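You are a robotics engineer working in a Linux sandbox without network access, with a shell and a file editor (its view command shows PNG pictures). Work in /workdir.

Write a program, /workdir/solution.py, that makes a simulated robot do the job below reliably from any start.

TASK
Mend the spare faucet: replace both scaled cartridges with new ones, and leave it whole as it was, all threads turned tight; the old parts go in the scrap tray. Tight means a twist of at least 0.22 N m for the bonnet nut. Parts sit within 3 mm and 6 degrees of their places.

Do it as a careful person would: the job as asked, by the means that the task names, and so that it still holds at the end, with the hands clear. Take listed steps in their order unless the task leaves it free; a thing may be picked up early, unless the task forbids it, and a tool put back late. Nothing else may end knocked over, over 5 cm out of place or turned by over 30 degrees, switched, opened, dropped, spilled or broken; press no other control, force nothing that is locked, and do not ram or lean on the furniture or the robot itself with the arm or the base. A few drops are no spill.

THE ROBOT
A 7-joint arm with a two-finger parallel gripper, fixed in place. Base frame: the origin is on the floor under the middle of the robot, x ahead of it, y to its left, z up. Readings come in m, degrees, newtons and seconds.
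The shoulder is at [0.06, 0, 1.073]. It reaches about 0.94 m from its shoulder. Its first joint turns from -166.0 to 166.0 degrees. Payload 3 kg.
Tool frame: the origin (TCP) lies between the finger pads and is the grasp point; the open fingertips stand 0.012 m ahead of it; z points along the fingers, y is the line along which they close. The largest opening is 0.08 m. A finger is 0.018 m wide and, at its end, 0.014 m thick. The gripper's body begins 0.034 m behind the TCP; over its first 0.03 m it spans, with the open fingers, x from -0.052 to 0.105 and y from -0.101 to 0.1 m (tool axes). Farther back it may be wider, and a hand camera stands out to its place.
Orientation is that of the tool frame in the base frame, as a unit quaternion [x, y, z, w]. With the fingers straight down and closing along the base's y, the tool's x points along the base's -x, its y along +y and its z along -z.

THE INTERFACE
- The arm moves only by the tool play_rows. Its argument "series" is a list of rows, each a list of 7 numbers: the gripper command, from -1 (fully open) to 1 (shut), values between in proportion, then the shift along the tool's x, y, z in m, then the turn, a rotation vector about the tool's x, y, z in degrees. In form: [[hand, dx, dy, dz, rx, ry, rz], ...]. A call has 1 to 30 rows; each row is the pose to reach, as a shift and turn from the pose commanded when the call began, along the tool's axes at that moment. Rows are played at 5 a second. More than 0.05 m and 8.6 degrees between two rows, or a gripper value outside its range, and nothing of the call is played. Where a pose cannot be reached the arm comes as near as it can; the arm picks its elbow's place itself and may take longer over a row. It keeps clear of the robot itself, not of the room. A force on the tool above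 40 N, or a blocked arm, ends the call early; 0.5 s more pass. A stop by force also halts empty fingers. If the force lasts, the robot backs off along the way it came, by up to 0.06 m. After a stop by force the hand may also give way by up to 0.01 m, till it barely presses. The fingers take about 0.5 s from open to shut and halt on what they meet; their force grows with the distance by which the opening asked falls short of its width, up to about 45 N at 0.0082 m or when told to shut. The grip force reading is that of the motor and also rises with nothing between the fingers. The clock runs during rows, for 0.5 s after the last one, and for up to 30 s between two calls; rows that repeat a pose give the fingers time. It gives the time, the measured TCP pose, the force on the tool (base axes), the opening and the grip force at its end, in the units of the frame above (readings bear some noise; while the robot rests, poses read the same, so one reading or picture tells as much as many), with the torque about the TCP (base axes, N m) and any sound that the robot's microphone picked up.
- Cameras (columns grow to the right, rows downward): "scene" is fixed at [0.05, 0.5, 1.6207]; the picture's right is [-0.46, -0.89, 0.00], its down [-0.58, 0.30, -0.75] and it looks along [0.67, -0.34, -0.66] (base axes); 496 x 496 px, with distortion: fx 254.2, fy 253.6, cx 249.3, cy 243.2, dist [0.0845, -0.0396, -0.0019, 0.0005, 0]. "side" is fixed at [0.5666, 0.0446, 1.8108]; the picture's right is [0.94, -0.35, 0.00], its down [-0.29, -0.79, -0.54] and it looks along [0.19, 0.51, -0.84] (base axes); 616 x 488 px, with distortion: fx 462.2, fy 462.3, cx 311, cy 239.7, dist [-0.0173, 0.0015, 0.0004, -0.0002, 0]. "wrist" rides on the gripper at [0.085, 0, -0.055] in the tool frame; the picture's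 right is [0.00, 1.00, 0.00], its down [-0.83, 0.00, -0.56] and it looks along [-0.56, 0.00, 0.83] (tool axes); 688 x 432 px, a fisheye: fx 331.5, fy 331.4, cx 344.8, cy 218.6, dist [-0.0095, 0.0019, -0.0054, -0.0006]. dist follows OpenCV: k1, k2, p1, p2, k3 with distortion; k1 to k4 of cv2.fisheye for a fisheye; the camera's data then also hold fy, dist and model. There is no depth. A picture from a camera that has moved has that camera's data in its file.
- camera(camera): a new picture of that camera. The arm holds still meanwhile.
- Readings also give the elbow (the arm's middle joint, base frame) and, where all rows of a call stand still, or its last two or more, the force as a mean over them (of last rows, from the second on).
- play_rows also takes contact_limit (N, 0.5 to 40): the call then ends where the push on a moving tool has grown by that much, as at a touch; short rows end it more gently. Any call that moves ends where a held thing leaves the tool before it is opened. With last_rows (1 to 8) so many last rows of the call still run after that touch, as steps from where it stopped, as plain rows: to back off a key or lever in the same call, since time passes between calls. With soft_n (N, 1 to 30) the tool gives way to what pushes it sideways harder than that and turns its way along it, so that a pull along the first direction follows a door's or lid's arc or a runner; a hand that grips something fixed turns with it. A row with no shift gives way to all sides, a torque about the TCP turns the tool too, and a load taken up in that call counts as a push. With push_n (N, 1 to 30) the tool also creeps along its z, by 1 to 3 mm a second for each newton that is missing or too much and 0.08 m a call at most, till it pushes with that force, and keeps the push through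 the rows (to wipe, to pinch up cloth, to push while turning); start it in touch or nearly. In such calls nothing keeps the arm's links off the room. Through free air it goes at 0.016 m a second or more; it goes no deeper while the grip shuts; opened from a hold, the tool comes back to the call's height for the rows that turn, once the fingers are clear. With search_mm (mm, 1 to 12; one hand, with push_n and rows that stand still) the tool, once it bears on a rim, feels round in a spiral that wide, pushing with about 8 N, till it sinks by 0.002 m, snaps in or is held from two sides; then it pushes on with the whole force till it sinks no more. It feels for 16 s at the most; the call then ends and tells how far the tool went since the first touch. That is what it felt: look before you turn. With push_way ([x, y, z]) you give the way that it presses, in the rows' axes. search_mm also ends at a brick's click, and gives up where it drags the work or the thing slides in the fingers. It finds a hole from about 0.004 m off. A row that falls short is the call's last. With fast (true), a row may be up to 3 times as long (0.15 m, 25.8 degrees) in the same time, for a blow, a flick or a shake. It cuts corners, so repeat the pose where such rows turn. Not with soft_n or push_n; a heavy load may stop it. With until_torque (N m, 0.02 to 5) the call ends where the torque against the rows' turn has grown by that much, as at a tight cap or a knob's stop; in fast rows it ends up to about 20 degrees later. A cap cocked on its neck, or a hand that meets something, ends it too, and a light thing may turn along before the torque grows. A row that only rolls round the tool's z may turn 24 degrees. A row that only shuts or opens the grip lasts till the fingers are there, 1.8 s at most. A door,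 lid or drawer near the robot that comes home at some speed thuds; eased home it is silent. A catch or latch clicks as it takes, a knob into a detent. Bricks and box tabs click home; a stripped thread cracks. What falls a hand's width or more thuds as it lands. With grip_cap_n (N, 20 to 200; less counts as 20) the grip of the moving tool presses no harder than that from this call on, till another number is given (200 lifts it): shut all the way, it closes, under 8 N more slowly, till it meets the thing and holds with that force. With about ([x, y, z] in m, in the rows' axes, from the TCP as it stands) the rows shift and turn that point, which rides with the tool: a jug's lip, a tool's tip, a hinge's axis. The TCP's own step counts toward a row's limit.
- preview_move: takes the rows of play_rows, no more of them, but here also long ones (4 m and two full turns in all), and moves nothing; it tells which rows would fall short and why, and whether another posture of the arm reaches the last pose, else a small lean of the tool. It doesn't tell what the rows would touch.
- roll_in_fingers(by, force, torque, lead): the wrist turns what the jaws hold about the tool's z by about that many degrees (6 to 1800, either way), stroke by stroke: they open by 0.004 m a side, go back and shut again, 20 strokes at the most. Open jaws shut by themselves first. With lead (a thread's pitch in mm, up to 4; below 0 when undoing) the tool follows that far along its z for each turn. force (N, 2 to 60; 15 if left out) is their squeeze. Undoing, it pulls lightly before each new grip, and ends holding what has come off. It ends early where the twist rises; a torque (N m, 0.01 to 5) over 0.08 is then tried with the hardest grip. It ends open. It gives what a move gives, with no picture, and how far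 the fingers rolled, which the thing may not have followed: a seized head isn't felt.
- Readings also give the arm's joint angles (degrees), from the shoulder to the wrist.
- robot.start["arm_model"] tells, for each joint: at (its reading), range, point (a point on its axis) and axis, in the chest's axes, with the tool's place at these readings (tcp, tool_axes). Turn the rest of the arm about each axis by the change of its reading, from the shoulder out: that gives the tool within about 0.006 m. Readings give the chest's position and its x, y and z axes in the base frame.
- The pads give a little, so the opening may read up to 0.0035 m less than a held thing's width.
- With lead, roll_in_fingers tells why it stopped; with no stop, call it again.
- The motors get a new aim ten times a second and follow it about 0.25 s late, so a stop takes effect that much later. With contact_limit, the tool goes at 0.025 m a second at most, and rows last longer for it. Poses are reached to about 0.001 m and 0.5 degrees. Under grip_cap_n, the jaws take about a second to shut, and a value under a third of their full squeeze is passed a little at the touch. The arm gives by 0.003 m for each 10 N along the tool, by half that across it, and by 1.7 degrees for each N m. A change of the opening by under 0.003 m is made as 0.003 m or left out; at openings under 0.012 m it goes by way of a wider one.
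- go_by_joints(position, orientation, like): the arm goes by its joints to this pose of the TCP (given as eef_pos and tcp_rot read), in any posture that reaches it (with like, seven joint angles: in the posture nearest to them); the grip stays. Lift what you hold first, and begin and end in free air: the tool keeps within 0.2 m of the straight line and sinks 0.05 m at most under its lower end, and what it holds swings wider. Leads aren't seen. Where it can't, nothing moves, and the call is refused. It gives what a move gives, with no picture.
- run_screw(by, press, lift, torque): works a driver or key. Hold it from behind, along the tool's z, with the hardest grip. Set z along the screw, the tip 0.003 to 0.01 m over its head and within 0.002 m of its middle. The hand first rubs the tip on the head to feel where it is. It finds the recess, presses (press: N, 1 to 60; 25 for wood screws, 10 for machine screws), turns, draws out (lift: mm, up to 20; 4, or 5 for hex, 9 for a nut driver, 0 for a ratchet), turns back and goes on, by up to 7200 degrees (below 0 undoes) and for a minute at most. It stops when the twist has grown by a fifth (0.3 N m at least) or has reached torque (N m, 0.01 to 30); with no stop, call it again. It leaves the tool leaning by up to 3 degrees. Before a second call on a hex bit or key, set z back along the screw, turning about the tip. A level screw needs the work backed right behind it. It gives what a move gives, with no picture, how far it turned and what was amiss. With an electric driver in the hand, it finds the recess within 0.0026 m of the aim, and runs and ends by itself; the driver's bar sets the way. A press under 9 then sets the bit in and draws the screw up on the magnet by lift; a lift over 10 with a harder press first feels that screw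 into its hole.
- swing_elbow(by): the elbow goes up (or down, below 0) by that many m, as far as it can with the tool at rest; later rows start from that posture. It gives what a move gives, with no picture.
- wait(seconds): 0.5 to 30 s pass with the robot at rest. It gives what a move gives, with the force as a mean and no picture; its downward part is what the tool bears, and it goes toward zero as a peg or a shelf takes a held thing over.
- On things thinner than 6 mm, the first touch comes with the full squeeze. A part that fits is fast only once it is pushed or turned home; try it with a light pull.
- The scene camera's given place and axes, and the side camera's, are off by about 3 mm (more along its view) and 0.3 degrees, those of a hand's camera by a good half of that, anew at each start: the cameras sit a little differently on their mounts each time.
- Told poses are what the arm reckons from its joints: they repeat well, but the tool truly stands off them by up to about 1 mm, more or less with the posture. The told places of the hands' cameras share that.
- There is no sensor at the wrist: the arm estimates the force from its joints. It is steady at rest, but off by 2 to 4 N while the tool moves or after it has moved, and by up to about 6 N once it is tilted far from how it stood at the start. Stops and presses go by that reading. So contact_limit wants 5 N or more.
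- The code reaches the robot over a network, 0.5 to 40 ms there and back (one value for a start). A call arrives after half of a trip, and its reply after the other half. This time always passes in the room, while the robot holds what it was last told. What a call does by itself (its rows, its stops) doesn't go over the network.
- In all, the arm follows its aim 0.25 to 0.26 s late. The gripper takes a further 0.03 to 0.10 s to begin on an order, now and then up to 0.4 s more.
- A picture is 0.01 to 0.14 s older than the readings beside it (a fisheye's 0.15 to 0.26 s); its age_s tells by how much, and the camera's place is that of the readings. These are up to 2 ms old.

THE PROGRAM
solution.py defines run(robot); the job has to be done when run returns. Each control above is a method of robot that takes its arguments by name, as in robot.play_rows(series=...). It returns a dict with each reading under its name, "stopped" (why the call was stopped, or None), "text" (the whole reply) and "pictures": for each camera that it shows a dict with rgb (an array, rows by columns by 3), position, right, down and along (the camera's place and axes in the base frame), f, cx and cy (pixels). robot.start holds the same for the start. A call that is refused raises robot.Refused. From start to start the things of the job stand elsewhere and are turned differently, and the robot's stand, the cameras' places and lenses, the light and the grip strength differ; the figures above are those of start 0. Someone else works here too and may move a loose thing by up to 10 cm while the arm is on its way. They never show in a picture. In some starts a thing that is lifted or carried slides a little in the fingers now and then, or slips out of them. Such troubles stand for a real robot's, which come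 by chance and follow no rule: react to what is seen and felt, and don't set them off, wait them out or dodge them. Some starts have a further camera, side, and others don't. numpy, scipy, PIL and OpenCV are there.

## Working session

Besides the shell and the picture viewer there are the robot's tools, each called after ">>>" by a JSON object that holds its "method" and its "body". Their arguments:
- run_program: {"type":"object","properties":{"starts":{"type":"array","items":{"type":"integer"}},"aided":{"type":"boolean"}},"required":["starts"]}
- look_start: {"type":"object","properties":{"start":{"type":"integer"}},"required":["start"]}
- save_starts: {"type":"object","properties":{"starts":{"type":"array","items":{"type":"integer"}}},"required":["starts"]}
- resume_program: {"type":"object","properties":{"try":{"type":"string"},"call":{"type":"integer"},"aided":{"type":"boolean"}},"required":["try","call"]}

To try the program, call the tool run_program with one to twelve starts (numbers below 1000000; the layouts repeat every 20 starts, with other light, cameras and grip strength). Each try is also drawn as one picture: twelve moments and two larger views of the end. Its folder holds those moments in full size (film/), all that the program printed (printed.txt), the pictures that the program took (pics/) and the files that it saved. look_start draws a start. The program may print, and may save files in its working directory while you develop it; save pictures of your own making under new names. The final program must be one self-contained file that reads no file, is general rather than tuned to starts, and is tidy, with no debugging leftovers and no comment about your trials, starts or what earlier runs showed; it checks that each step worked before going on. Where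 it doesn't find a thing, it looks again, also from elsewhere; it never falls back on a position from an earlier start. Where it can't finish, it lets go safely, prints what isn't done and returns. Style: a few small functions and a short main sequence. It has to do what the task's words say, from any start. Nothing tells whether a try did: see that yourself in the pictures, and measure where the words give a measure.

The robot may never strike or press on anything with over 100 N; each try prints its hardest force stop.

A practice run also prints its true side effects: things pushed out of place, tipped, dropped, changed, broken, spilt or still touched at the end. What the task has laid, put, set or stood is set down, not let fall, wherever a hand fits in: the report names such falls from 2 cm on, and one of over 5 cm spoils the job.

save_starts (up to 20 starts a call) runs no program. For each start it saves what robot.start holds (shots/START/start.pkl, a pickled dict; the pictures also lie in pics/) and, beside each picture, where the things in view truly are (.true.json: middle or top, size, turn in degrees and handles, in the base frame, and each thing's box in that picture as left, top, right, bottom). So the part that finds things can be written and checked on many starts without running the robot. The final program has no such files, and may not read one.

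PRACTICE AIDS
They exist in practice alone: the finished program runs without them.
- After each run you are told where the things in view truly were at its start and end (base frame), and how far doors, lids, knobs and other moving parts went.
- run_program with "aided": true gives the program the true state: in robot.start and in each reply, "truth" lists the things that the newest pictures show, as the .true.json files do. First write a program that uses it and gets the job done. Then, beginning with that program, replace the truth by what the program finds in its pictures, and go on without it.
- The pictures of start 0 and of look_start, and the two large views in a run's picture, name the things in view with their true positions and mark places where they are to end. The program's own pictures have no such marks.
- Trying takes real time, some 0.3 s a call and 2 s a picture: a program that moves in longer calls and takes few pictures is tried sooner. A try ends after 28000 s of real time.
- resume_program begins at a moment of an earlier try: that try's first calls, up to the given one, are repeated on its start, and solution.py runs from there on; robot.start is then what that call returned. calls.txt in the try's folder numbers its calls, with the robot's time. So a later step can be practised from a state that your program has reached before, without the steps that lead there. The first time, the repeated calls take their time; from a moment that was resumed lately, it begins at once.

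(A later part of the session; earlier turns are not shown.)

```bash
cd /workdir; cat src/a_head.py src/b_vision.py
```

```text
"""Replace both cartridges of the spare faucet, one side after the other."""
from dataclasses import dataclass, replace
from functools import cached_property, partial

import cv2
import numpy as np
from scipy.optimize import least_squares
from scipy.spatial import cKDTree
from scipy.spatial.transform import Rotation

UP = np.array([0.0, 0.0, 1.0])
MM = 0.001

# Colours as (log red/green, log blue/green) with the spread allowed on each.
RED, BLUE = (1.25, -0.28, 0.55, 0.3), (-0.45, 0.42, 0.35, 0.28)
BRASS, GREEN = (0.36, -1.0, 0.2, 0.5), (-0.1, -0.28, 0.14, 0.2)
ORANGE = (0.73, -0.85, 0.33, 0.6)


class Trouble(Exception):
    """A step did not work out."""


def unit(v):
    return v / (np.linalg.norm(v, axis=-1, keepdims=True) + 1e-12)


def square_to(v, axis):
    """The direction nearest to v that is square to an axis."""
    return unit(v - (v * axis).sum(-1, keepdims=True) * axis)


def pointing(heading, tilt):
    """The direction that leans from straight up toward a heading."""
    heading, tilt = np.broadcast_arrays(np.radians(heading), np.radians(tilt))
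    return np.stack([np.sin(tilt) * np.cos(heading), np.sin(tilt) * np.sin(heading), np.cos(tilt)], -1)


def in_batches(function, rows, size=2000):
    return np.concatenate([function(some) for some in np.array_split(rows, len(rows) // size + 1)])


def grid(*axes):
    return np.stack(np.meshgrid(*axes, indexing="ij"), -1).reshape(-1, len(axes))


def span(half, step):
    n = int(np.ceil(half / step - 1e-6))
    return np.arange(-n, n + 1) * step


# ---------------------------------------------------------------- the parts

@dataclass(frozen=True)
class Shape:
    """A turned part. Lengths are in mm, heights from its lower end.

    Its pose is the place that it rests on (x, y, z), the heading of its top, and its tilt.
    """
    name: str
    drums: tuple        # (radius, low, high) of each cylinder
    holes: tuple        # (radius, height, facing up or down)
    tint: tuple
    core: tuple         # (radius, height) of rings that lie in the tinted stuff
    grip: float         # where the fingers take it
    width: float        # how wide it is there
    seat: float         # its height above the counter when it is fitted

    @property
    def length(self):
        return max(high for _, _, high in self.drums) * MM

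    @property
    def radius(self):
        return max(r for r, _, _ in self.drums) * MM

    @property
    def slender(self):
        return self.length > 4 * self.radius

    @property
    def kernel(self):
        """A standing shape that lies inside this one, whichever way that rests."""
        half = min(self.radius, self.length / 2) / MM
        return replace(self, drums=((half, 0, 2 * half),), core=((0.7 * half, half), (0.3 * half, half)))

    def rise(self, tilt):
        """How high its middle is above what it rests on."""
        return np.abs(np.cos(np.radians(tilt))) * self.length / 2 + np.abs(np.sin(np.radians(tilt))) * self.radius

    def placed(self, poses):
        """Its lower end and its axis at each pose."""
        axes = pointing(poses[..., 3], poses[..., 4])
        return poses[..., :3] + self.rise(poses[..., 4:]) * UP - axes * self.length / 2, axes

    @cached_property
    def edges(self):
        """Radius, height, angle, facing and kind (0 rim, 1 hole, 2 flank) of edge points."""
        def ring(r, z, face, kind):
            return [(r * MM, z * MM, a, face, kind) for a in np.linspace(-np.pi, np.pi, int(8 + 1.3 * r), False)]
        points = [p for r, z, face in self.holes for p in ring(r, z, face, 1)]
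        for r, low, high in self.drums:
            points += ring(r, low, -1, 0) + ring(r, high, 1, 0)
            points += [(r * MM, z * MM, side, 0, 2) for z in np.arange(low + 2, high, 4.0) for side in (-1, 1)]
        return np.array(points, np.float32).T


STEM = ((6, 36, 43.75), (4, 44, 68.5))
OLD = Shape("scaled cartridge", ((9, 4, 36), *STEM), (), GREEN, ((4, 10), (4, 24), (1, 56)), 57, 8, 46)
NEW = replace(OLD, name="new cartridge", tint=BRASS, drums=(*OLD.drums, (9, 20.6, 21.4), (7, 0, 0.2)))
IN_HOLDER = replace(NEW, drums=((13.25, 2, 18), (9, 23, 36), *STEM), holes=((10.5, 18, 1),), core=((4, 30), (1, 56)))
BOSS = Shape("valve body", ((13.55, 13, 24.25),), ((10.5, 24, 1),), BRASS, ((12, 24),), 0, 0, 46)
NUT = Shape("bonnet nut", ((17.8, 0, 27),), ((6.6, 27, 1), (14, 0, -1)), BRASS, ((13, 26), (13, 12)), 26, 35, 58)
SLEEVE = Shape("sleeve", ((23.75, 0, 44),), ((6.2, 44, 1), (21, 0, -1)), None, ((15, 12), (15, 40)), 36, 47.5, 46)
KNOB = Shape("knob", ((21.9, 10, 28), (19.3, 30.5, 31.8)), (), None, ((11, 32),), 24, 43.5, 91)
TRIM = Shape("knob and sleeve", ((23.75, 1.5, 46.5), (22, 54.75, 74.5), (19.5, 76.2, 76.8)), ((21, 0, -1),),
             None, ((11, 77),), 47.5, 47, 46)
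KNOBS, TRIMS = ([replace(shape, name=f"{side} {shape.name}", tint=tint) for side, tint in (("cold", BLUE), ("hot", RED))]
                for shape in (KNOB, TRIM))
KNOB_SPACING = 0.150
KNOB_HEIGHT = 0.034
HOLDER_FLOOR = 0.006
BOARD_TOP, DECK_TOP = 0.030, 0.046
PITCH = 0.002 / 360     # of the nut's thread, for each degree
THREAD = 1080           # degrees from its start to its end
FULL_TWIST = 0.4        # N m; tight is 0.22, and the reading is rough


# ------------------------------------------------------------------- seeing

class View:
    """A picture with its lens, corrected by the camera's mounting error."""

    def __init__(self, picture, mount=np.zeros(6)):
        self.picture = picture
        self.rgb = np.asarray(picture["rgb"], np.float32)
        self.fisheye = picture.get("model") == "fisheye"
        self.dist = np.array(picture.get("dist", np.zeros(5)), float)
        self.focal = np.array([picture["f"], picture.get("fy", picture["f"])])
        self.centre = np.array([picture["cx"], picture["cy"]])
        self.remount(mount)

    def remount(self, mount):
        axes = np.array([self.picture[k] for k in ("right", "down", "along")], float)
        self.eye = self.picture["position"] + mount[:3] @ axes
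        self.axes = Rotation.from_rotvec(mount[3:]).as_matrix() @ axes

    def project(self, points):
        q = (points - self.eye.astype(points.dtype)) @ self.axes.T.astype(points.dtype)
        x, y, z, k = q[..., 0], q[..., 1], q[..., 2], self.dist.tolist()
        r = np.hypot(x, y) + 1e-9
        t = np.minimum(np.arctan2(r, z), 1.5 if self.fisheye else 1.0)
        t = t if self.fisheye else np.tan(t)
        t2 = t * t
        bend = k[0] + t2 * (k[1] + t2 * (k[2] + t2 * k[3] if self.fisheye else k[4]))
        s = t * (1 + t2 * bend) / r
        return np.stack([x * s, y * s], -1) * self.focal.astype(s.dtype) + self.centre.astype(s.dtype)

    def rays(self, pixels):
        lens = np.array([[self.focal[0], 0, self.centre[0]], [0, self.focal[1], self.centre[1]], [0, 0, 1]])
        undo = cv2.fisheye.undistortPoints if self.fisheye else cv2.undistortPoints
        flat = undo(np.array(pixels, float).reshape(-1, 1, 2), lens, self.dist)[:, 0]
        return np.c_[flat, np.ones(len(flat))] @ self.axes

    def read(self, image, pixels):
        return cv2.remap(image, pixels.astype(np.float32), None, cv2.INTER_LINEAR)

    @cached_property
    def smooth(self):
        return cv2.GaussianBlur(self.rgb, (0, 0), 0.8)

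    @cached_property
    def chroma(self):
        return np.log((self.smooth[..., ::2] + 2) / (self.smooth[..., 1:2] + 2))

    @cached_property
    def sharp(self):
        """Edges as doubled directions, about 1 long on any clear edge."""
        image = cv2.GaussianBlur(np.sqrt(self.rgb / 255 + 0.02), (0, 0), 0.9)
        gx, gy = cv2.Sobel(image, -1, 1, 0) / 8, cv2.Sobel(image, -1, 0, 1) / 8
        xx, yy, xy = (gx * gx).sum(2), (gy * gy).sum(2), (gx * gy).sum(2)
        scale = 2 * cv2.GaussianBlur(xx + yy, (0, 0), 3) + 0.012 ** 2
        return np.dstack([xx - yy, 2 * xy]) / scale[..., None]

    @cached_property
    def soft(self):
        return 2 * cv2.GaussianBlur(self.sharp, (0, 0), 2.0)


def has_tint(chroma, tint):
    return np.hypot(*np.moveaxis((chroma - tint[:2]) / tint[2:], -1, 0)) < 1


def outline(shape, view, poses):
    """Pixels, directions and visibility of a shape's edge points at many poses."""
    r, z, angle, face, kind = shape.edges
    ends, axes = (v[:, None].astype(np.float32) for v in shape.placed(poses))
    to_eye = view.eye.astype(np.float32) - ends
    near = square_to(to_eye, axes)
    side, away, above = np.cross(axes, near), (to_eye * near).sum(-1), (to_eye * axes).sum(-1)
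    angle = np.where(kind == 2, angle * np.arccos(r / np.maximum(away, r)), angle)
    cos, sin = np.cos(angle)[..., None], np.sin(angle)[..., None]
    points = ends + z[:, None] * axes + r[:, None] * (cos * near + sin * side)
    along = np.where((kind == 2)[:, None], axes, cos * side - sin * near)
    pixels = view.project(points)
    seen = (face * (above - z) > 0) | ((kind != 1) & (away * cos[..., 0] > 0.99 * r))
    return pixels, unit(view.project(points + 0.0005 * along) - pixels), seen


def agreement(view, pixels, way, soft=False):
    """About 1 where the picture has an edge that runs the given way, else 0 or less."""
    edge = view.read(view.soft if soft else view.sharp, pixels)
    return edge[..., 0] * (way[..., 1] ** 2 - way[..., 0] ** 2) - 2 * edge[..., 1] * way[..., 0] * way[..., 1]


def better_half(scores):
    """The mean over the better half of the views: the others may have the thing hidden."""
    return np.sort(scores, 0)[len(scores) // 2:].mean(0)


def edge_match(shape, views, poses, soft=False):
    """How well the pictures' edges follow the shape at each pose: about 0 for none, 1 for all."""
    def score(view, some):
        pixels, way, seen = outline(shape, view, some)
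        return (agreement(view, pixels, way, soft) * seen).sum(1) / seen.sum(1)
    return better_half([in_batches(partial(score, view), poses) for view in views])


def read_core(shape, view, image, poses):
    """What an image shows at points inside the shape, at each pose."""
    def read(some):
        ends, axes = shape.placed(some)
        side = pointing(some[:, 3] + 90, 90)
        points = [ends + MM * (z * axes + r * (np.cos(a) * side + np.sin(a) * np.cross(axes, side)))
                  for r, z in shape.core for a in np.arange(6) * np.pi / 3]
        return view.read(image, view.project(np.stack(points, 1)))
    return in_batches(read, poses)


def tint_match(shape, views, poses):
    """The share of the shape that shows its colour, at each pose."""
    return better_half([has_tint(read_core(shape, view, view.chroma, poses), shape.tint).mean(1) for view in views])


def novelty(shape, views, earlier, poses):
    """The share of the shape that looks different from earlier pictures, at each pose."""
    changes = [np.log((read_core(shape, now, now.smooth, poses) + 25) / (read_core(shape, then, then.smooth, poses) + 25))
               for now, then in zip(views, earlier)]
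    return better_half([(np.abs(change).max(2) > 0.13).mean(1) for change in changes])


def blobs(view, tint):
    """Rays through the patches of one colour."""
    mask = has_tint(view.chroma, tint) & (view.rgb.max(2) > 35)
    _, _, stats, middles = cv2.connectedComponentsWithStats(mask.astype(np.uint8))
    middles = middles[1:][stats[1:, cv2.CC_STAT_AREA] > 12]
    return view.rays(middles) if len(middles) else []


def upright(places):
    return np.concatenate([places, 0 * places[..., :2]], -1)


def find_knobs(views):
    """The feet of the cold and the hot knob: a blue and a red cap, level and rightly spaced."""
    pairs = []
    for view in views:
        for blue in blobs(view, BLUE):
            for red in blobs(view, RED):
                rays = np.array([blue / -blue[2], red / -red[2]])
                feet = view.eye + rays * KNOB_SPACING / np.linalg.norm(rays[0] - rays[1]) - KNOB.length * UP
                if max(blue[2], red[2]) < 0 and slack(upright(feet)).min() > -0.1 and feet[:, 2].min() > 0.7:
                    pairs.append(feet)
    if not pairs:
        return None, 0
    shifts = grid(span(0.009, 0.003), span(0.009, 0.003), [0.0])
    scores = np.zeros((len(views), 2, len(pairs)))
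    for v, view in enumerate(views):
        for k, knob in enumerate(KNOBS):
            poses = upright((np.array(pairs)[:, k, None] + shifts).reshape(-1, 3))
            match = tint_match(knob, [view], poses) * edge_match(knob, [view], poses, soft=True)
            scores[v, k] = match.reshape(len(pairs), -1).max(1)
    total = scores.sum(0).min(0)
    return pairs[total.argmax()], total.max()


def climb(score, start, steps, rounds=40):
    """The nearby maximum of a score that takes many points at once."""
    moves = grid(*[[0, -step, step] if step else [0] for step in steps])
    best = np.array(start, float)
    for scale in (1, 0.5, 0.25, 0.125):
        for _ in range(rounds):
            scores = score(best + moves * scale)
            best = best + moves[scores.argmax()] * scale
            if scores.argmax() == 0:
                break
    return best, scores.max()


def fit(shape, views, pose, reach):
    """The pose near a given one, and at its height, at which a shape matches best; and how well."""
    lying, score = pose[4] == 90, partial(edge_match, shape, views)
    poses = pose + grid(span(reach, 0.001), span(reach, 0.001), [0], span(24 * lying, 8), [0])
    return climb(score, poses[score(poses).argmax()], [0.0005, 0.0005, 0, 2 * lying, 0])


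def likeliest(poses, likely, least, most):
    """At most so many of the poses that are likely enough, and at least one."""
    return poses[np.argsort(-likely)[:np.clip((likely > least).sum(), 1, most)]]


def search(score, poses, likely, play=0.0):
    """The best matches among the likely ones of many poses, as (pose, match); heights may be off by some play."""
    poses, likely, found = poses[likely > 0.4], likely[likely > 0.4], []
    scores = score(poses, soft=True) * likely if len(poses) else []
    while len(poses) and len(found) < 5:
        best = poses[scores.argmax()]
        found.append(climb(score, best, [0.002, 0.002, play, 6 * (best[4] == 90), 0], 3))
        apart = np.linalg.norm((poses - best) / [0.02, 0.02, 0.02, 60, 60], axis=1) > 1
        poses, scores = poses[apart], scores[apart]
    return found


def calibrate(views, feet, rise=None):
    """The wrist camera's mounting error and both knobs' feet, from how the knobs look in many views."""
    sights = []
    for view in views:
        for k, foot in enumerate(feet):
            seen, match = fit(KNOBS[k], [view], upright(foot), 0.012)
            if match > 0.3 and tint_match(KNOBS[k], [view], seen[None])[0] > 0.6:
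                sights.append((view, k, view.project(seen[:3] + 0.031 * UP)))
    if len(sights) < 8:
        raise Trouble("the knobs do not show in enough pictures")

    def errors(x):
        for view in views:
            view.remount(x[:6])
        caps = np.c_[x[6:10].reshape(2, 2), [x[10] + 0.031] * 2]
        known = 0 if rise is None else (x[10] - rise) / 0.0001
        return np.r_[np.concatenate([view.project(caps[k]) - pixel for view, k, pixel in sights]) / 0.5,
                     x[:3] / 0.003, x[3:6] / 0.003, known]
    x = least_squares(errors, np.r_[np.zeros(6), feet[:, :2].ravel(), feet[0, 2]], loss="soft_l1", x_scale=0.001).x
    errors(x)
    return x[:6], np.c_[x[6:10].reshape(2, 2), [x[10]] * 2]
```

```bash
cd /workdir; cat src/c_arm.py src/d_stereo.py src/e_chart.py
```

```text
# ------------------------------------------------------------------ the arm

SHOULDER = np.array([0.06, 0.0, 1.073])
UPPER_ARM, FOREARM = 0.3266, 0.3928
FINGERTIP = 0.012
GIVE = 0.0004       # of the arm, for each newton
RISE = np.array([0.0, 0.0, 1.0, 0.0, 0.0])


def hand_axes(yaw, lean=0.0):
    """The tool's axes as columns. A positive lean raises the camera's side."""
    x, z = -pointing(yaw, lean + 90), -pointing(yaw, lean)
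    return np.stack([x, np.cross(z, x), z], -1)


def bearing(at):
    return np.degrees(np.arctan2(at[..., 1], at[..., 0] - SHOULDER[0]))


def wrist(pose):
    """The wrist's place and the forearm's direction from it, with the elbow up."""
    fingers = hand_axes(pose[..., 3], pose[..., 4])[..., 2]
    joint = flange = pose[..., :3] - 0.207 * fingers
    for _ in range(3):
        far = np.linalg.norm(SHOULDER - joint, axis=-1, keepdims=True)
        back = (SHOULDER - joint) / far
        rise = 0.21 + np.arccos(np.clip((far ** 2 + FOREARM ** 2 - UPPER_ARM ** 2) / (2 * FOREARM * far), -1, 1))
        back = np.cos(rise) * back + np.sin(rise) * square_to(UP, back)
        joint = flange + 0.088 * square_to(back, fingers)
    return joint, back


def slack(pose):
    """How much farther the arm could stretch at this pose."""
    return UPPER_ARM + FOREARM - 0.004 - np.linalg.norm(wrist(pose)[0] - SHOULDER, axis=-1)


def supple(pose):
    """Whether the wrist's joints allow this pose."""
    forearm = (hand_axes(pose[..., 3], pose[..., 4]) * wrist(pose)[1][..., None]).sum(-2)
    twist = (np.degrees(np.arctan2(forearm[..., 1], forearm[..., 0])) + 135) % 360 - 135
    return (np.abs(twist - 45) < 143) & (np.abs(pose[..., 3] - bearing(pose) - twist) < 85) & (forearm[..., 2] > -0.94)


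def reachable(pose):
    return (slack(pose) > 0) & supple(pose)


def within_reach(pose):
    """The pose (x, y, z, yaw, lean), drawn in toward the shoulder as far as the arm needs."""
    pose = np.array(pose, float)
    while slack(pose) < 0:
        pose[:3] += 0.001 * square_to(SHOULDER - pose[:3], UP)
    return pose


class Arm:
    """Moves of the hand to poses (x, y, z, yaw, lean), reckoned from its measured pose."""

    def __init__(self, robot):
        self.robot = robot
        self.opening = 0.08
        self.mount = np.zeros(6)
        self.note(robot.start)

    def note(self, reply):
        self.reply = reply
        self.at = np.array(reply["eef_pos"], float)
        self.axes = Rotation.from_quat(reply["tcp_rot"]).as_matrix()
        self.width = reply["grip_width"]
        self.lean = np.degrees(np.arctan2(self.axes[2, 0], -self.axes[2, 2]))
        lowest = bearing(self.at) - reply["joint angles"][6] - 180
        self.yaw = lowest + (np.degrees(np.arctan2(-self.axes[0, 1], self.axes[1, 1])) - lowest) % 360
        self.pose = np.r_[self.at, self.yaw, self.lean]

    def play(self, rows, **options):
        """Play rows of an opening, a shift and a turn; tells whether the call was stopped."""
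        series = [[float(np.clip(1 - row[0] / 0.04, -1, 1)), *map(float, row[1:])] for row in rows]
        self.opening = rows[-1][0]
        self.note(self.robot.play_rows(series=series, **options))
        if "left the tool" in self.reply["text"]:
            raise Trouble("the part slipped out of the fingers")
        return bool(self.reply["stopped"])

    def row(self, pose):
        turn = Rotation.from_matrix(self.axes.T @ hand_axes(*pose[3:]))
        return np.r_[self.opening, (pose[:3] - self.at) @ self.axes, turn.as_rotvec(degrees=True)]

    def go(self, *path, step=0.03, **options):
        """Follow straight lines through poses; tells whether a touch ended the move."""
        poses = []
        for start, end in zip((self.pose, *path), path):
            count = max(np.linalg.norm((end - start)[:3]) / step, np.linalg.norm((end - start)[3:]) / 7.5)
            if count > 0.02 or end is path[-1]:
                poses += [*map(within_reach, np.linspace(start, end, int(count) + 2)[1:])]
                poses += [poses[-1]] * (1 if end is path[-1] else 2)
        return any(self.play([*map(self.row, poses[i:i + 22])], **options) for i in range(0, len(poses), 22))

    def move(self, *path, **options):
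        """A move through free air, which has to arrive."""
        for rest in (path, path[-1:]):
            if self.go(*rest, **options):
                break
            if np.linalg.norm(self.at - within_reach(path[-1])[:3]) < 0.004:
                return
        raise Trouble("the hand was held up on its way")

    def settle(self, pose):
        """Go to a pose close by, exactly."""
        for _ in range(2):
            if (np.abs(self.pose - within_reach(pose)) > [0.0004, 0.0004, 0.003, 2, 0.8]).any():
                self.move(pose, contact_limit=12)

    def press(self, depth, force):
        """Go straight down by a depth, or until the hand bears with a force."""
        self.go(self.pose - (depth + force * GIVE) * RISE, step=0.0012, contact_limit=force)

    def feel_in(self):
        """Feel round in a small spiral under a light push, until what is held sinks."""
        self.play([[self.opening, 0, 0, 0, 0, 0, 0]] * 2, push_n=7, search_mm=3)

    def grip(self, opening):
        self.play([[opening, 0, 0, 0, 0, 0, 0]])

    def roll(self, angle, sink=0.0, step=22, **options):
        """Turn about the fingers' axis, clockwise from above, going down meanwhile."""
        return self.play([[self.opening, 0, 0, share * sink, 0, 0, share * angle] for share in shares(angle, step)], **options)

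    def regrip(self, angle):
        """Let go, turn about the fingers' axis, and shut again."""
        turn = [[self.width + 0.009, 0, 0, 0, 0, 0, share * angle] for share in (0, *shares(angle, 22), 1)]
        self.play([*turn, [0, *turn[-1][1:]]])

    def look(self, camera="wrist"):
        picture = self.robot.camera(camera=camera)["pictures"][camera]
        return View(picture, self.mount) if camera == "wrist" else View(picture)


def shares(angle, step):
    return [*np.linspace(0, 1, int(abs(angle) / step) + 2)[1:], 1]


def past_the_hand(view, points):
    """Whether the wrist camera sees these points, clear of the open fingers and the picture's border."""
    x, y, z = np.moveaxis((points - view.eye) @ view.axes.T, -1, 0)
    between = (np.abs(x) < 0.2 * z) & (y < 0.5 * z) | (np.abs(x) > 1.1 * z) & (y < 0.45 * z)
    return ((y < 0.25 * z) | between) & (y > -0.72 * z) & (np.hypot(x, y) < 1.55 * z)


def texture_from_above(view, slopes):
    """The picture's fine texture as a camera looking straight down would see it, and where it is valid."""
    points = view.eye + np.dstack([slopes, -np.ones(slopes.shape[:2])])
    grey = np.log(view.read(view.rgb.mean(2), view.project(points)) + 8)
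    fine = cv2.GaussianBlur(grey, (0, 0), 0.8) - cv2.GaussianBlur(grey, (0, 0), 2.5)
    valid = cv2.erode(past_the_hand(view, points).astype(np.float32), np.ones((7, 7)))
    return np.dstack([valid * fine / np.sqrt(cv2.GaussianBlur(fine ** 2, (0, 0), 2.5) + 0.008 ** 2), valid])


def surface_points(views, focal=160):
    """Points on the things in view, by stereo between pictures taken side by side at one height."""
    us, vs = np.arange(-0.4, 1.8, 1 / focal), span(1.6, 1 / focal)
    slopes = grid(us, vs).reshape(len(us), len(vs), 2)
    textures = [texture_from_above(view, slopes) for view in views]
    clouds = []
    for view, texture in zip(views, textures):
        others = np.argsort([np.linalg.norm(other.eye - view.eye) for other in views])[1:5]
        best, depth = np.zeros((2, len(us), len(vs)), np.float32)
        for nearness in np.arange(0.7, 9, 0.05):
            total = 0
            for k in others:
                shift = (views[k].eye - view.eye) * nearness * focal
                total = total + cv2.warpAffine(textures[k], np.array([[1, 0, shift[1]], [0, 1, shift[0]]]), best.shape[::-1])
            alike = cv2.GaussianBlur(texture[..., 0] * total[..., 0] / np.maximum(total[..., 1], 1.9), (0, 0), 2.5)
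            depth[alike > best] = 1 / nearness
            best = np.maximum(best, alike)
        sure = (best > 0.4) & (np.abs(texture[..., 0]) > 0.4)
        clouds.append(view.eye + np.c_[slopes[sure], -np.ones(sure.sum())] * depth[sure][:, None])
    points = np.vstack(clouds)
    votes = sum(cKDTree(cloud).query(points, distance_upper_bound=0.004)[0] < 1 for cloud in clouds)
    return points[votes >= 3]


# ------------------------------------------------- the counter, seen from above

CELL = 0.0025
XS, YS = np.arange(0, 1.15, CELL), np.arange(-1.1, 1.1, CELL)
PLACES = grid(XS, YS).reshape(len(XS), len(YS), 2).astype(np.float32)


def cells(points):
    return (np.clip(np.rint(points[..., 0] / CELL), 0, len(XS) - 1).astype(int),
            np.clip(np.rint((points[..., 1] - YS[0]) / CELL), 0, len(YS) - 1).astype(int))


def disc(radius):
    steps = span(radius, CELL)
    return (np.hypot(steps, steps[:, None]) <= radius + CELL / 2).astype(np.uint8)


def depth_inside(mask):
    return cv2.distanceTransform(mask.astype(np.uint8), cv2.DIST_L2, 5) * CELL


def relief(bars):
    """A height chart of bars with round ends, each given as its two ends, its radius and its top."""
    chart = np.zeros(PLACES.shape[:2], np.float32)
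    for start, end, radius, top in sorted(bars, key=lambda bar: bar[3]):
        start, end = [tuple(map(int, cells(p)[::-1])) for p in (start, end)]
        cv2.line(chart, start, end, float(top), int(round(2 * radius / CELL)))
    return chart


def level_view(view, height):
    """The picture laid on the chart at one height, as grey and chroma; nan where it shows nothing."""
    points = np.dstack([PLACES, np.full(PLACES.shape[:2], height, np.float32)])
    layers = view.read(np.dstack([np.log(view.rgb.mean(2) + 2), view.chroma]), view.project(points))
    return np.where(past_the_hand(view, points)[..., None], layers, np.nan)


def clutter_chart(points, floor):
    """The heights of what stands on the counter, without specks and thin streaks."""
    chart = np.zeros(PLACES.shape[:2], np.float32)
    np.maximum.at(chart, cells(points), points[:, 2] - floor)
    chart = cv2.morphologyEx(cv2.medianBlur(chart, 5), cv2.MORPH_OPEN, disc(0.005))
    for height, least in ((0.14, 100), (0.05, 45)):
        _, labels, stats, _ = cv2.connectedComponentsWithStats((chart > height).astype(np.uint8))
        chart = np.where((stats[:, cv2.CC_STAT_AREA] < least)[labels], np.minimum(chart, height / 2), chart)
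    return chart * (chart > 0.006)


class Panel:
    """The instruction board: a thin sheet that leans back over a narrower stand."""
    LENGTH, DEPTH, INSET = 0.315, 0.175, 0.045

    def __init__(self, points, views, beside, floor):
        """Fit a plane to the points, and its near edge to the pictures."""
        corners = np.random.default_rng(0).choice(points, (200, 3))
        normals = unit(np.cross(corners[:, 1] - corners[:, 0], corners[:, 2] - corners[:, 0]))
        flat = (np.abs(points @ normals.T - (corners[:, 0] * normals).sum(1)) < 0.004) & normals.any(1)
        points = points[flat[:, flat.sum(0).argmax()]]
        middle = points.mean(0)
        normal = np.linalg.svd(points - middle, full_matrices=False)[2][2]
        normal, across = normal * np.sign(normal[2]), unit(np.cross(UP, normal))
        across, up = across * np.sign(across @ (middle - beside)), square_to(UP, normal)
        corner = middle + across * np.percentile((points - middle) @ across, 1) - up * (middle[2] - floor) / up[2]

        def edges(shifts):
            low, high = corner + shifts[:, :2] @ [across, normal], corner + shifts[:, 2:] @ [across, normal] + 0.22 * up
            return np.linspace(low, high, 40, axis=1)

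        def score(shifts):
            lines = [view.project(edges(shifts)) for view in views]
            return sum(agreement(view, line, unit(np.gradient(line, axis=1))).mean(1) for view, line in zip(views, lines))
        shifts = np.tile(grid(span(0.016, 0.001), span(0.008, 0.001)), 2)
        edge = edges(climb(score, shifts[score(shifts).argmax()], [0.001] * 4)[0][None])[0]
        self.corner, self.across, self.up = edge[0], across, square_to(edge[-1] - edge[0], across)
        self.normal = square_to(UP, self.up)

    def local(self, points):
        """How far points lie in from the edge, up along the sheet, in front of it and behind its foot."""
        axes = np.array([self.across, self.up, self.normal, square_to(self.up, UP)])
        return np.moveaxis((points - self.corner) @ axes.T, -1, 0)

    def distance(self, points):
        inside, up, front, behind = self.local(points)
        sheet = np.sqrt(np.minimum(inside, 0) ** 2 + np.maximum(up - self.LENGTH, 0) ** 2 + front ** 2)
        return np.minimum(sheet, np.maximum.reduce([self.INSET - inside, front, behind - self.DEPTH, up - self.LENGTH]))

    def sidestep(self, points):
        """The shift away from the edge after which each set of points can rise straight up."""
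        inside, up, front, behind = self.local(points)
        under = (front < 0.012) & (up < self.LENGTH + 0.012) & (behind < self.DEPTH + 0.012)
        return -np.where(under, inside + 0.012, 0).clip(0).max(-1)[..., None] * self.across


def bare_chart(views, floor, sample):
    """Where several pictures show the same plain surface as most of the sample cells."""
    votes = 0
    for view in views:
        layers = level_view(view, floor)
        known = sample & np.isfinite(layers[..., 0])
        if known.sum() > 500:
            grey, red, blue = np.moveaxis(layers - np.median(layers[known], 0), -1, 0)
            slope = np.hypot(*np.gradient(cv2.GaussianBlur(grey, (3, 3), 0)))
            votes = votes + ((np.hypot(red, blue) < 0.11) & (np.abs(grey + 0.1) < 0.5) & (slope < 0.035))
    return votes >= 3


def tray_chart(views, floor):
    """The cells of the largest orange patch."""
    seen = sum(has_tint(level_view(view, floor + 0.012)[..., 1:], ORANGE).astype(int) for view in views)
    mask = cv2.morphologyEx((seen >= len(views) / 2).astype(np.uint8), cv2.MORPH_OPEN, disc(0.008))
    _, labels, stats, _ = cv2.connectedComponentsWithStats(mask)
    areas = np.r_[0, stats[1:, cv2.CC_STAT_AREA]] * CELL ** 2
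    if areas.max() < 0.004:
        raise Trouble("the scrap tray is not to be seen")
    return labels == areas.argmax()
```

```bash
cd /workdir; cat src/f_bench.py
```

```text
# ------------------------------------------------------ room for the hand

NO_ROOM, SCANT, TIGHT, FAIR, GOOD, AMPLE = range(6)
MARGINS = (0.002, 0.002, 0.006, 0.011, 0.018)
ROOM_WORTH = np.array([-99, -4, 0, 1.8, 2.6, 2.8])
HOVER = 0.028
LEANS = range(-30, 70, 5)
GAPE = 0.013            # how much wider than a part the fingers open
CAMERA = np.array([0.085, 0.0, -0.055])


def box(x, y, z):
    """Points on the faces of a box, given in mm."""
    points = grid(*[np.linspace(low, high, int(np.ceil((high - low) / step)) + 1)
                    for (low, high), step in zip((x, y, z), (9, 9, 20))])
    return MM * points[((points == points.min(0)) | (points == points.max(0))).any(1)]


def ball(radius, count):
    """Points on the lower half of a ball."""
    down, turn = np.arange(0.5, count) / count, 2.4 * np.arange(count)
    out = np.sqrt(1 - down ** 2)
    return radius * np.c_[out * np.cos(turn), out * np.sin(turn), -down]


HAND = np.vstack([box((-22, 22), (-102, 102), (-54, -34)), box((-32, 32), (-102, 102), (-90, -62)),
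                  box((-54, -20), (-25, 25), (-100, -40)), box((68, 108), (-18, 18), (-88, -46)),
                  box((32, 68), (-12, 12), (-88, -64)), *[ball(0.055, 60) * [1, 1, -1] - z * UP for z in (0.14, 0.18, 0.22, 0.27)]])
# Balls that fill the forearm: how far back from the wrist, how far out to its left, and their radius.
FOREARM_BALLS = ((0, 0, 0.065), (0.06, 0, 0.065), (0.12, 0, 0.065), (0.18, 0, 0.065),
                 (0, 0.075, 0.065), (0.07, 0.08, 0.05), (0.13, 0.06, 0.055))


FINGER = np.vstack([box((-10, 10), (0, 14), (-8, 12)), box((-10, 10), (0, 26), (-34, -16))])


def lowest_grip(lean):
    """The height at which leaning fingers just keep off the counter."""
    return 0.0035 + FINGERTIP * np.cos(np.radians(lean)) + 0.01 * np.abs(np.sin(np.radians(lean)))


def hand_points(poses, opening, load=np.zeros((0, 3))):
    """Points on the fingers, their load, the hand, the wrist and the forearm, for many poses."""
    finger = FINGER + [0, opening / 2, 0]
    axes = hand_axes(poses[:, 3], poses[:, 4])
    hand = poses[:, None, :3] + np.vstack([HAND, load, finger, finger * [1, -1, 1]]) @ np.swapaxes(axes, 1, 2)
    joint, back = wrist(poses)
    left = unit(np.cross(axes[..., 2], back))
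    arm = [(joint + far * back + out * left)[:, None] + ball(radius, 50) for far, out, radius in FOREARM_BALLS]
    return np.concatenate([hand, *arm], 1)


@dataclass(eq=False)
class Part:
    """A part at rest: standing (tilt 0), lying (90) or upside down (180)."""
    shape: Shape
    foot: np.ndarray        # the place that it rests on
    heading: float = 0.0
    tilt: float = 0.0
    yaw: float = None       # of the hand that last held it there
    turned: float = 0.0     # since the start
    missed: tuple = ()      # yaws of the hand at which taking it went wrong
    pieces: tuple = ()      # into which it has come apart

    @property
    def pose(self):
        return np.r_[self.foot, self.heading, self.tilt]

    @property
    def middle(self):
        return self.foot + self.shape.rise(self.tilt) * UP

    @property
    def bar(self):
        half = pointing(self.heading, self.tilt) * self.shape.length / 2
        return self.middle - half, self.middle + half, self.shape.radius, 2 * self.middle[2] - self.foot[2]

    @property
    def usual_yaw(self):
        return bearing(self.foot) if self.yaw is None else self.yaw

    def by_ends(self, yaw):
        """Whether a hand at this yaw takes it by its two ends."""
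        return (self.tilt == 90) & (np.abs(np.sin(np.radians(self.heading - yaw))) > 0.7)

    def opening(self, yaw):
        """How wide a hand at this yaw opens for it."""
        lying = self.shape.length if self.by_ends(yaw) else 2 * self.shape.radius
        return min(GAPE + (lying if self.tilt == 90 else self.shape.width * MM), 0.08)

    def grips(self, leans):
        """The poses in which the hand could take it, in sets that share their opening."""
        shape = self.shape
        if self.tilt != 90:
            return [grid(*(self.foot + shape.grip * MM * UP)[:, None], self.usual_yaw + span(300, 5), leans)]

        def lying(heights, turn, leans):
            along, aside, yaw, lean = grid(np.multiply(heights, MM), [0, 0.004, -0.004], self.heading + turn + span(540, 180), leans).T
            shifts = np.c_[along - shape.length / 2, aside, np.maximum(shape.radius, lowest_grip(lean))]
            return np.c_[self.foot + shifts @ [pointing(self.heading, 90), pointing(self.heading + 90, 90), UP], yaw, lean]
        return [lying([shape.grip, 20], 0, leans), lying([shape.length / MM / 2], 90, [0])]


class Hold:
    """How a part sits in the fingers: its middle in the tool's axes, and the hand's lean at which it is upright."""

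    def __init__(self, part, hand):
        self.part, self.shape, self.opening, self.doubtful = part, part.shape, part.opening(hand[3]), False
        self.middle = (part.middle - hand[:3]) @ hand_axes(*hand[3:]) * [1, 0, 1]
        self.swivel = 90 * part.by_ends(hand[3])
        ahead = part.tilt == 90 and np.cos(np.radians(part.heading - hand[3] - self.swivel)) > 0
        self.lean = hand[4] + (-90 if ahead else part.tilt)

    def points(self):
        """Points on the part's two ends, in the tool's axes."""
        end, half = ball(self.shape.radius, 30) * [1, 1, 0], self.shape.length / 2 * UP
        swivel = Rotation.from_euler("z", self.swivel, degrees=True)
        return self.middle + swivel.apply(np.vstack([end - half, end + half]) @ hand_axes(0, self.lean))

    def over(self, spots):
        """The hand's poses that have the part resting on spots, each a place with the hand's yaw and lean."""
        reach = self.shape.rise(spots[..., 4:] - self.lean) * UP - hand_axes(spots[..., 3], spots[..., 4]) @ self.middle
        return spots + upright(reach)

    def setting(self):
        """The most upright tilt at which the part can be set down, the hand's lean for it, and how far it then tips."""
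        grip = self.shape.length / 2 - (hand_axes(0, self.lean) @ self.middle)[2]
        tilts = np.array([0, 90, -90, 180])
        leans = np.clip(self.lean - tilts, -31, [66 if grip > 0.04 else 45, 45, 45, 45])
        tips = np.abs(self.lean - tilts - leans)
        best = np.argmin(np.abs(tilts) + 1000 * (tips - (6 if self.shape.slender else 31)).clip(0))
        return tilts[best], leans[best], tips[best]

    def correct(self, view, hand):
        """Take note if the picture clearly shows that the part has slid or swung in the fingers."""
        def middles(slips):
            return hand_axes(hand[3], hand[4] - slips[:, 3]) @ self.middle + slips[:, :3] @ hand_axes(hand[3]).T

        def score(slips):
            tilts = hand[4] - self.lean - slips[:, 3:]
            feet = hand[:3] + middles(slips) - self.shape.rise(tilts) * UP
            return edge_match(self.shape, [view], np.c_[feet, np.full(len(feet), hand[3]), tilts])
        if self.swivel:
            return
        slips = grid(span(0.006, 0.001), [0.0], np.arange(-0.007, 0.022, 0.001), span(21, 3))
        scores, slight = score(slips), np.array([0.0031, 1, 0.0035, 5])
        steps = [0.0005, 0.0005, 0.0005, 1]
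        _, unmoved = climb(score, slips[(scores - (np.abs(slips) > slight).any(1)).argmax()], steps, 2)
        slip, match = climb(score, slips[scores.argmax()], steps)
        say('hang', self.shape.name, slip * [1000, 1000, 1000, 1], match, unmoved)
        if match > unmoved + 0.12 and (np.abs(slip) > slight).any():
            say('SLID')
            self.middle = middles(slip[None])[0] @ hand_axes(*hand[3:]) * [1, 0, 1]
            self.lean, self.doubtful = self.lean + slip[3], True


class Bench:
    """What stands on the counter, and where."""

    def __init__(self, feet, stations, views):
        """Chart the counter from the knobs' feet and the pictures taken at some stations."""
        self.floor, self.stations, self.views = feet[0, 2] - KNOB.seat * MM, stations, views
        self.parts = [Part(shape, np.r_[foot[:2], self.floor + shape.seat * MM])
                      for foot, trim in zip(feet, TRIMS) for shape in (BOSS, OLD, NUT, trim)]
        self.valves = [part for part in self.parts if part.shape is BOSS]
        away = depth_inside(relief(self.bars(self.parts)) == 0)
        self.around = (away < 0.3) & (np.linalg.norm(PLACES - SHOULDER[:2], axis=2) < 0.96)
        self.bare = bare_chart(views, self.floor, (away > 0.005) & (away < 0.05))
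        found = self.standing_spares(views)
        for _ in self.valves:
            pose, match = self.best_of(found)
            say('spare', pose, match)
            if match < 0.15:
                raise Trouble("a new cartridge is not to be seen")
            self.parts.append(Part(NEW, pose[:3]))
        points = surface_points(views[:HIGH])
        tall = points[(points[:, 2] > self.floor + 0.09) & (np.abs(away[cells(points)] - 0.18) < 0.15)]
        self.panel = Panel(tall, views[:HIGH], self.valves[0].foot, self.floor)
        self.clutter = np.inf
        self.chart(views, points)

    def chart(self, views, points):
        """Chart the tray, and the heights of all that is no part of the job."""
        self.tray = tray_chart(views[:HIGH], self.floor)
        away = depth_inside(relief(self.bars(self.parts)) == 0)
        clutter = self.floor + clutter_chart(points[self.panel.distance(points) > 0.02], self.floor) * (away > 0.012)
        self.clutter = np.where(away < 0.035, np.minimum(self.clutter, clutter), clutter)    # stereo smears a part's edges

    def places(self, shape, area, rise):
        """Upright poses, 5 mm apart, on the cells of an area where the parts leave room for a shape."""
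        room = depth_inside(relief([part.bar for part in self.parts]) == 0) > shape.kernel.radius - 0.004
        places = PLACES[::2, ::2][(area & room)[::2, ::2]]
        return upright(np.c_[places, np.full(len(places), self.floor + rise)])

    def best_of(self, found):
        """The best of some finds, leaving out those where another part already is."""
        def vacant(pose):
            return all(np.linalg.norm((part.foot - pose[:3])[:2]) > 0.014 or self.fitted(part) for part in self.parts)
        return max([item for item in found if vacant(item[0])], key=lambda item: item[1], default=(None, 0))

    def standing_spares(self, views):
        """Where new cartridges may stand, on the counter or in their holder, as (pose, match)."""
        options = (NEW, self.places(NEW, self.around, 0)), (IN_HOLDER, self.places(NEW, self.around, HOLDER_FLOOR))
        return [found for look, poses in options
                for found in search(partial(edge_match, look, views), poses, tint_match(look, views, poses))]

    def strays(self, shape, views, earlier):
        """Where a shape shows, at rest in any way, that the earlier pictures do not have there; as (pose, match)."""
        def score(poses, soft=False):
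            return edge_match(shape, views, poses, soft) - edge_match(shape, earlier, poses, soft).clip(0)
        places = [self.places(shape, self.around & ~self.bare, rise) for rise in (0.012, BOARD_TOP, DECK_TOP)]
        places = np.vstack([self.places(shape, self.around, 0), *places])
        places = likeliest(places, novelty(shape.kernel, views, earlier, places), 0.5, 8000 if shape in (NUT, OLD, NEW) else 1500)
        if shape in (NUT, OLD, NEW):
            places = likeliest(places, tint_match(shape.kernel, views, places), 0.4, 1500)
        rests = [(0, 0)] + [(0, 180), *[(heading, 90) for heading in range(0, 360, 15)]] * (shape not in TRIMS)
        poses = np.vstack([places + [0, 0, 0, *rest] for rest in rests])
        return search(score, poses, novelty(shape, views, earlier, poses), 0.003)

    def whereabouts(self, part, views, earlier, valve):
        """The pose and match of a missing part: where it was, on the valve, or anywhere else."""
        shape = part.shape
        seats = np.r_[valve.foot[:2], self.floor + shape.seat * MM, 0, 0] + np.outer(np.arange(0, 0.025, 0.002), RISE)
        found = search(partial(edge_match, shape, views), seats, np.ones(len(seats)), 0.001)
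        found += [fit(self.look_of(part), views, part.pose, 0.004)] * (len(self.stack(part.foot)) == 0)
        found += self.strays(shape, views, earlier)
        found += self.standing_spares(views) if shape is NEW else []
        if shape in TRIMS:
            found = [(pose, match) for pose, match in found if tint_match(shape, views, pose[None]) > 0.5]
        say('found', shape.name, *[np.r_[pose, match] for pose, match in sorted(found, key=lambda item: -item[1])[:4]])
        return self.best_of(found)

    def look_of(self, part):
        raised = abs(part.foot[2] - self.floor - HOLDER_FLOOR) < 0.001
        return IN_HOLDER if part.shape is NEW and raised and not part.tilt else part.shape

    def stack(self, place):
        """The parts at one place, from the bottom up."""
        return [part for part in self.parts if np.linalg.norm((part.foot - place)[:2]) < 0.006]

    def fitted(self, part):
        return not part.tilt and any(other in self.valves for other in self.stack(part.foot))

    def spares(self):
        """The new cartridges that are not fitted yet."""
        return [part for part in self.parts if part.shape is NEW and not self.fitted(part)]

    def bars(self, parts):
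        """The faucet's board, deck and spout, and the given parts."""
        def slab(length, width, top):
            rows = middle + np.outer(np.linspace(0.008 - width, width - 0.008, 8), back)
            return [(row - (length - 0.008) * along, row + (length - 0.008) * along, 0.008, self.floor + top) for row in rows]
        cold, hot = (valve.foot for valve in self.valves)
        along, middle = unit(hot - cold), (hot + cold) / 2
        back = np.cross(along, UP)
        return [*slab(0.125, 0.055, BOARD_TOP), *slab(0.102, 0.028, DECK_TOP), (middle, middle, 0.02, self.floor + 0.075),
                (middle, middle - 0.105 * back, 0.013, self.floor + 0.118), *[part.bar for part in parts]]

    def heights(self, parts):
        return np.maximum(self.clutter, relief(self.bars(parts)))

    def apart_from(self, place):
        return [part for part in self.parts if part not in self.stack(place)]

    def room(self, poses, opening, parts):
        """The hand's room at each pose among the given parts; scant if it is there only without the chart's blur."""
        heights, trimmed = self.heights(parts), np.maximum(cv2.erode(self.clutter, disc(0.007)), relief(self.bars(parts)))
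        charts = [trimmed, *[cv2.dilate(heights, disc(margin)) + 0.003 for margin in MARGINS[1:]]]
        room = np.zeros(len(poses), int)
        tried = np.flatnonzero(reachable(poses))
        for some in np.array_split(tried, len(tried) // 200 + 1):
            points = hand_points(poses[some], opening)
            i, j = cells(points)
            aside = self.panel.distance(points).min(1)
            room[some] = sum((points[..., 2] > chart[i, j]).all(1) & (aside > margin + 0.003)
                             for chart, margin in zip(charts, MARGINS))
        return room

    def porch(self, poses, opening):
        """The poses, shifted out from under the instruction board."""
        return np.c_[poses[:, :3] + self.panel.sidestep(hand_points(poses, opening)), poses[:, 3:]]

    def access(self, poses, opening, parts):
        """The least room at each pose and on the way out from it."""
        room = self.room(poses, opening, parts)
        some = np.flatnonzero(room)
        raised = poses[some] + 0.04 * RISE
        room[some] = np.min([room[some], *[self.room(p, opening, parts) for p in (raised, self.porch(raised, opening))]], 0)
        return room

    def hidden(self, part, poses):
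        """Whether something keeps the wrist camera from seeing a part, from just above each pose."""
        eyes = np.c_[poses[:, :2], np.full(len(poses), part.bar[3] + HOVER)] + hand_axes(poses[:, 3], poses[:, 4]) @ CAMERA
        sight = np.linspace(eyes, part.middle, 15)
        return (sight[..., 2] < self.heights(self.apart_from(part.foot))[cells(sight)]).any(0)

    def grip_for(self, part, leans=LEANS, among=None):
        """The pose in which the hand takes a part best, and the room that it has."""
        sets = part.grips(leans[1:] if part.tilt else leans)
        room = np.concatenate([self.access(some, part.opening(some[0, 3]), among or self.apart_from(part.foot)) for some in sets])
        poses = np.vstack(sets)
        change, lean = np.abs(poses[:, 3:] - [part.usual_yaw, 0]).T
        merit = ROOM_WORTH[room] - change / 200 - 2 * self.hidden(part, poses)
        merit -= 2 * sum(np.abs(poses[:, 3] - yaw) < 30 for yaw in part.missed)
        if part.tilt:
            tilt, _, tip = np.transpose([Hold(part, pose).setting() for pose in poses])
            merit -= np.abs(tilt) / 25 + tip / 20 + lean / 100 + part.by_ends(poses[:, 3])
        else:
            merit -= lean / 40 + (3 if part.shape is NUT else 0.6) * (lean > 0) + 0.5 * (change > 0) * (part.yaw is not None)
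        return poses[merit.argmax()], room[merit.argmax()]

    def spares_to_take(self, valve):
        """The spare to fit at a bare valve, preceded by the other if that has to be set aside first."""
        spares = sorted(self.spares(), key=lambda part: np.linalg.norm(part.foot - valve.foot))
        if len(spares) == 1:
            return spares
        fixed = [part for part in self.parts if part not in spares]
        later = [*self.valves, Part(TRIM, valve.foot)]
        plans = []
        for first, second in (spares, spares[::-1]):
            now = min(self.grip_for(first)[1], GOOD)
            plans += [(min(now, self.grip_for(second, among=later)[1]), [first]),
                      (min(now, self.grip_for(second, among=fixed)[1]) - 0.9, [first, second])]
        return max(plans, key=lambda plan: plan[0])[1]

    def stroke_for(self, valve):
        """The lowest yaw and the angle of the widest stroke in which the hand keeps clear at a valve's nut."""
        at = np.r_[valve[:2], self.floor + (NUT.seat + NUT.grip) * MM]
        yaws = bearing(at) + np.arange(-90, 186, 3)
        room = self.room(grid(*at[:, None], yaws, [0]), NUT.width * MM + GAPE, self.apart_from(valve))
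        for angle in range(84, 20, -3):
            least = np.lib.stride_tricks.sliding_window_view(room, angle // 3 + 1).min(1)
            if least.max() >= (FAIR if angle > 40 else TIGHT):
                return yaws[least.argmax()], angle
        raise Trouble("the hand has no room to turn the nut")

    def free(self):
        """The bare counter."""
        things = cv2.erode(self.clutter, disc(0.005)) > self.floor + 0.012
        return self.bare & ~things & ~self.tray & (relief(self.bars(self.parts)) == 0)

    def needed(self, places, shape):
        """Whether a part at each place would be in the way of the arm when it takes a spare."""
        needed = np.zeros(len(places), bool)
        for spare in self.spares():
            pose, _ = self.grip_for(spare, among=[part for part in self.parts if part.shape in (BOSS, *TRIMS)])
            points = hand_points(pose[None], spare.opening(pose[3]))[0]
            low = points[points[:, 2] < self.floor + max(shape.length + 0.02, 0.07)]
            needed |= cKDTree(low[:, :2]).query(places)[0] < shape.radius + 0.02
        return needed

    def room_to_set(self, hold, spots):
        """The room for setting a part down and for taking it up in a better hold, for spots by place and yaw."""
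        def room(poses):
            return self.access(poses.reshape(-1, 5), hold.opening, self.parts).reshape(poses.shape[:2])
        tilt, lean, _ = hold.setting()
        if not tilt and abs(lean) < 5:
            return room(hold.over(spots))
        rise = max(hold.shape.radius, lowest_grip(25)) if tilt % 180 else hold.shape.grip * MM
        again = spots * [1, 1, 1, 1, 0] + [0, 0, rise, hold.swivel, -25 if tilt else 0]
        again = np.max([room(again + [0, 0, 0, turn, 0]) for turn in ((-180, 180) if tilt < 0 else (0,))], 0)
        return np.minimum(room(hold.over(spots)), again if tilt % 180 else again.max(1, keepdims=True))

    def spot_for(self, hold, free, near, yaw):
        """A free place for a held part near another, with the yaw and lean of the hand that sets it there."""
        shape, (tilt, lean, _) = hold.shape, hold.setting()
        spare = (depth_inside(free) - np.hypot(shape.radius, shape.length / 2 * (tilt % 180 > 0)))[::3, ::3]
        places, spare = PLACES[::3, ::3][spare > 0.003], spare[spare > 0.003]
        worth = 110 * np.minimum(spare, 0.02) - 14 * np.linalg.norm(places - near[:2], axis=1) - 2 * self.needed(places, shape)
        turns = span(270, 15)
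        for picks in np.split(np.argsort(-worth), range(300, len(worth), 300))[:len(worth) and 5]:
            spots = grid(np.zeros(len(picks)), [0], [near[2]], yaw + turns, [lean]).reshape(len(picks), -1, 5)
            spots[..., :2] = places[picks, None]
            room = self.room_to_set(hold, spots)
            if room.max() >= TIGHT:
                # Glass is charted lower than it is, so the fingers stay away from low things too.
                aside = hand_axes(spots[..., 3])[..., 1] * (hold.opening / 2 + 0.01)
                fingers = spots[..., :3] + np.array([aside, -aside])
                apart = depth_inside(self.clutter < self.floor + 0.005)[cells(fingers)].min(0).clip(0, 0.04)
                merit = worth[picks, None] + 0.7 * ROOM_WORTH[room] - np.abs(turns) / 150 + 40 * apart
                say('spot', shape.name, spots.reshape(-1, 5)[merit.argmax()], 'room', room.ravel()[merit.argmax()], 'tilt', tilt)
                return spots.reshape(-1, 5)[merit.argmax()]
        raise Trouble(f"there is no free place for the {shape.name}")

    def route(self, start, end, opening, load):
        """A short and low path between two poses on which the hand and its load keep clear."""
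        heights = cv2.dilate(self.heights(self.parts), disc(0.008))

        def hazard(path):
            steps = np.vstack([np.linspace(a, b, 2 + int(np.linalg.norm((b - a) / [0.01, 0.01, 0.01, 5, 5])))
                               for a, b in zip([start, *path], path)])
            points = hand_points(steps, opening, load)
            over, aside = (points[..., 2] - heights[cells(points)]).min(1), self.panel.distance(points).min(1)
            return (0.014 - over).clip(0).sum() + 3 * (0.012 - aside).clip(0).sum() + 0.03 * (~supple(steps)).sum()

        out, back = self.porch(np.array([start, end]), opening)
        inward = np.r_[0.1 * square_to(SHOULDER - (start + end)[:3] / 2, UP), 0, 0]
        turns = [[], [np.r_[out[:3], end[3:]]], [np.r_[back[:3], start[3:]]]]
        turns += [[np.r_[(p + inward)[:3], start[3:]], np.r_[(p + inward)[:3], end[3:]]] for p in (out, back)]
        paths = [(0, [end])]
        for rise in np.arange(0, 0.25, 0.015):
            height = min(start[2], end[2]) + rise
            for vias in turns:
                level = [np.r_[p[:2], max(height, low), p[3:]] for p, low in [(out, start[2]), *[(p, 0) for p in vias], (back, end[2])]]
                paths.append((0.02 + rise + 0.02 * len(vias), [out, *map(within_reach, level), back, end]))
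        best = np.inf, None
        for effort, path in sorted(paths, key=lambda item: item[0]):
            if effort < best[0]:
                best = min(best, (effort + 4 * hazard(path), path), key=lambda item: item[0])
        if hazard(best[1]) > 0.01: say('hazard', hazard(best[1]))  # DBG
        return best[1]
```

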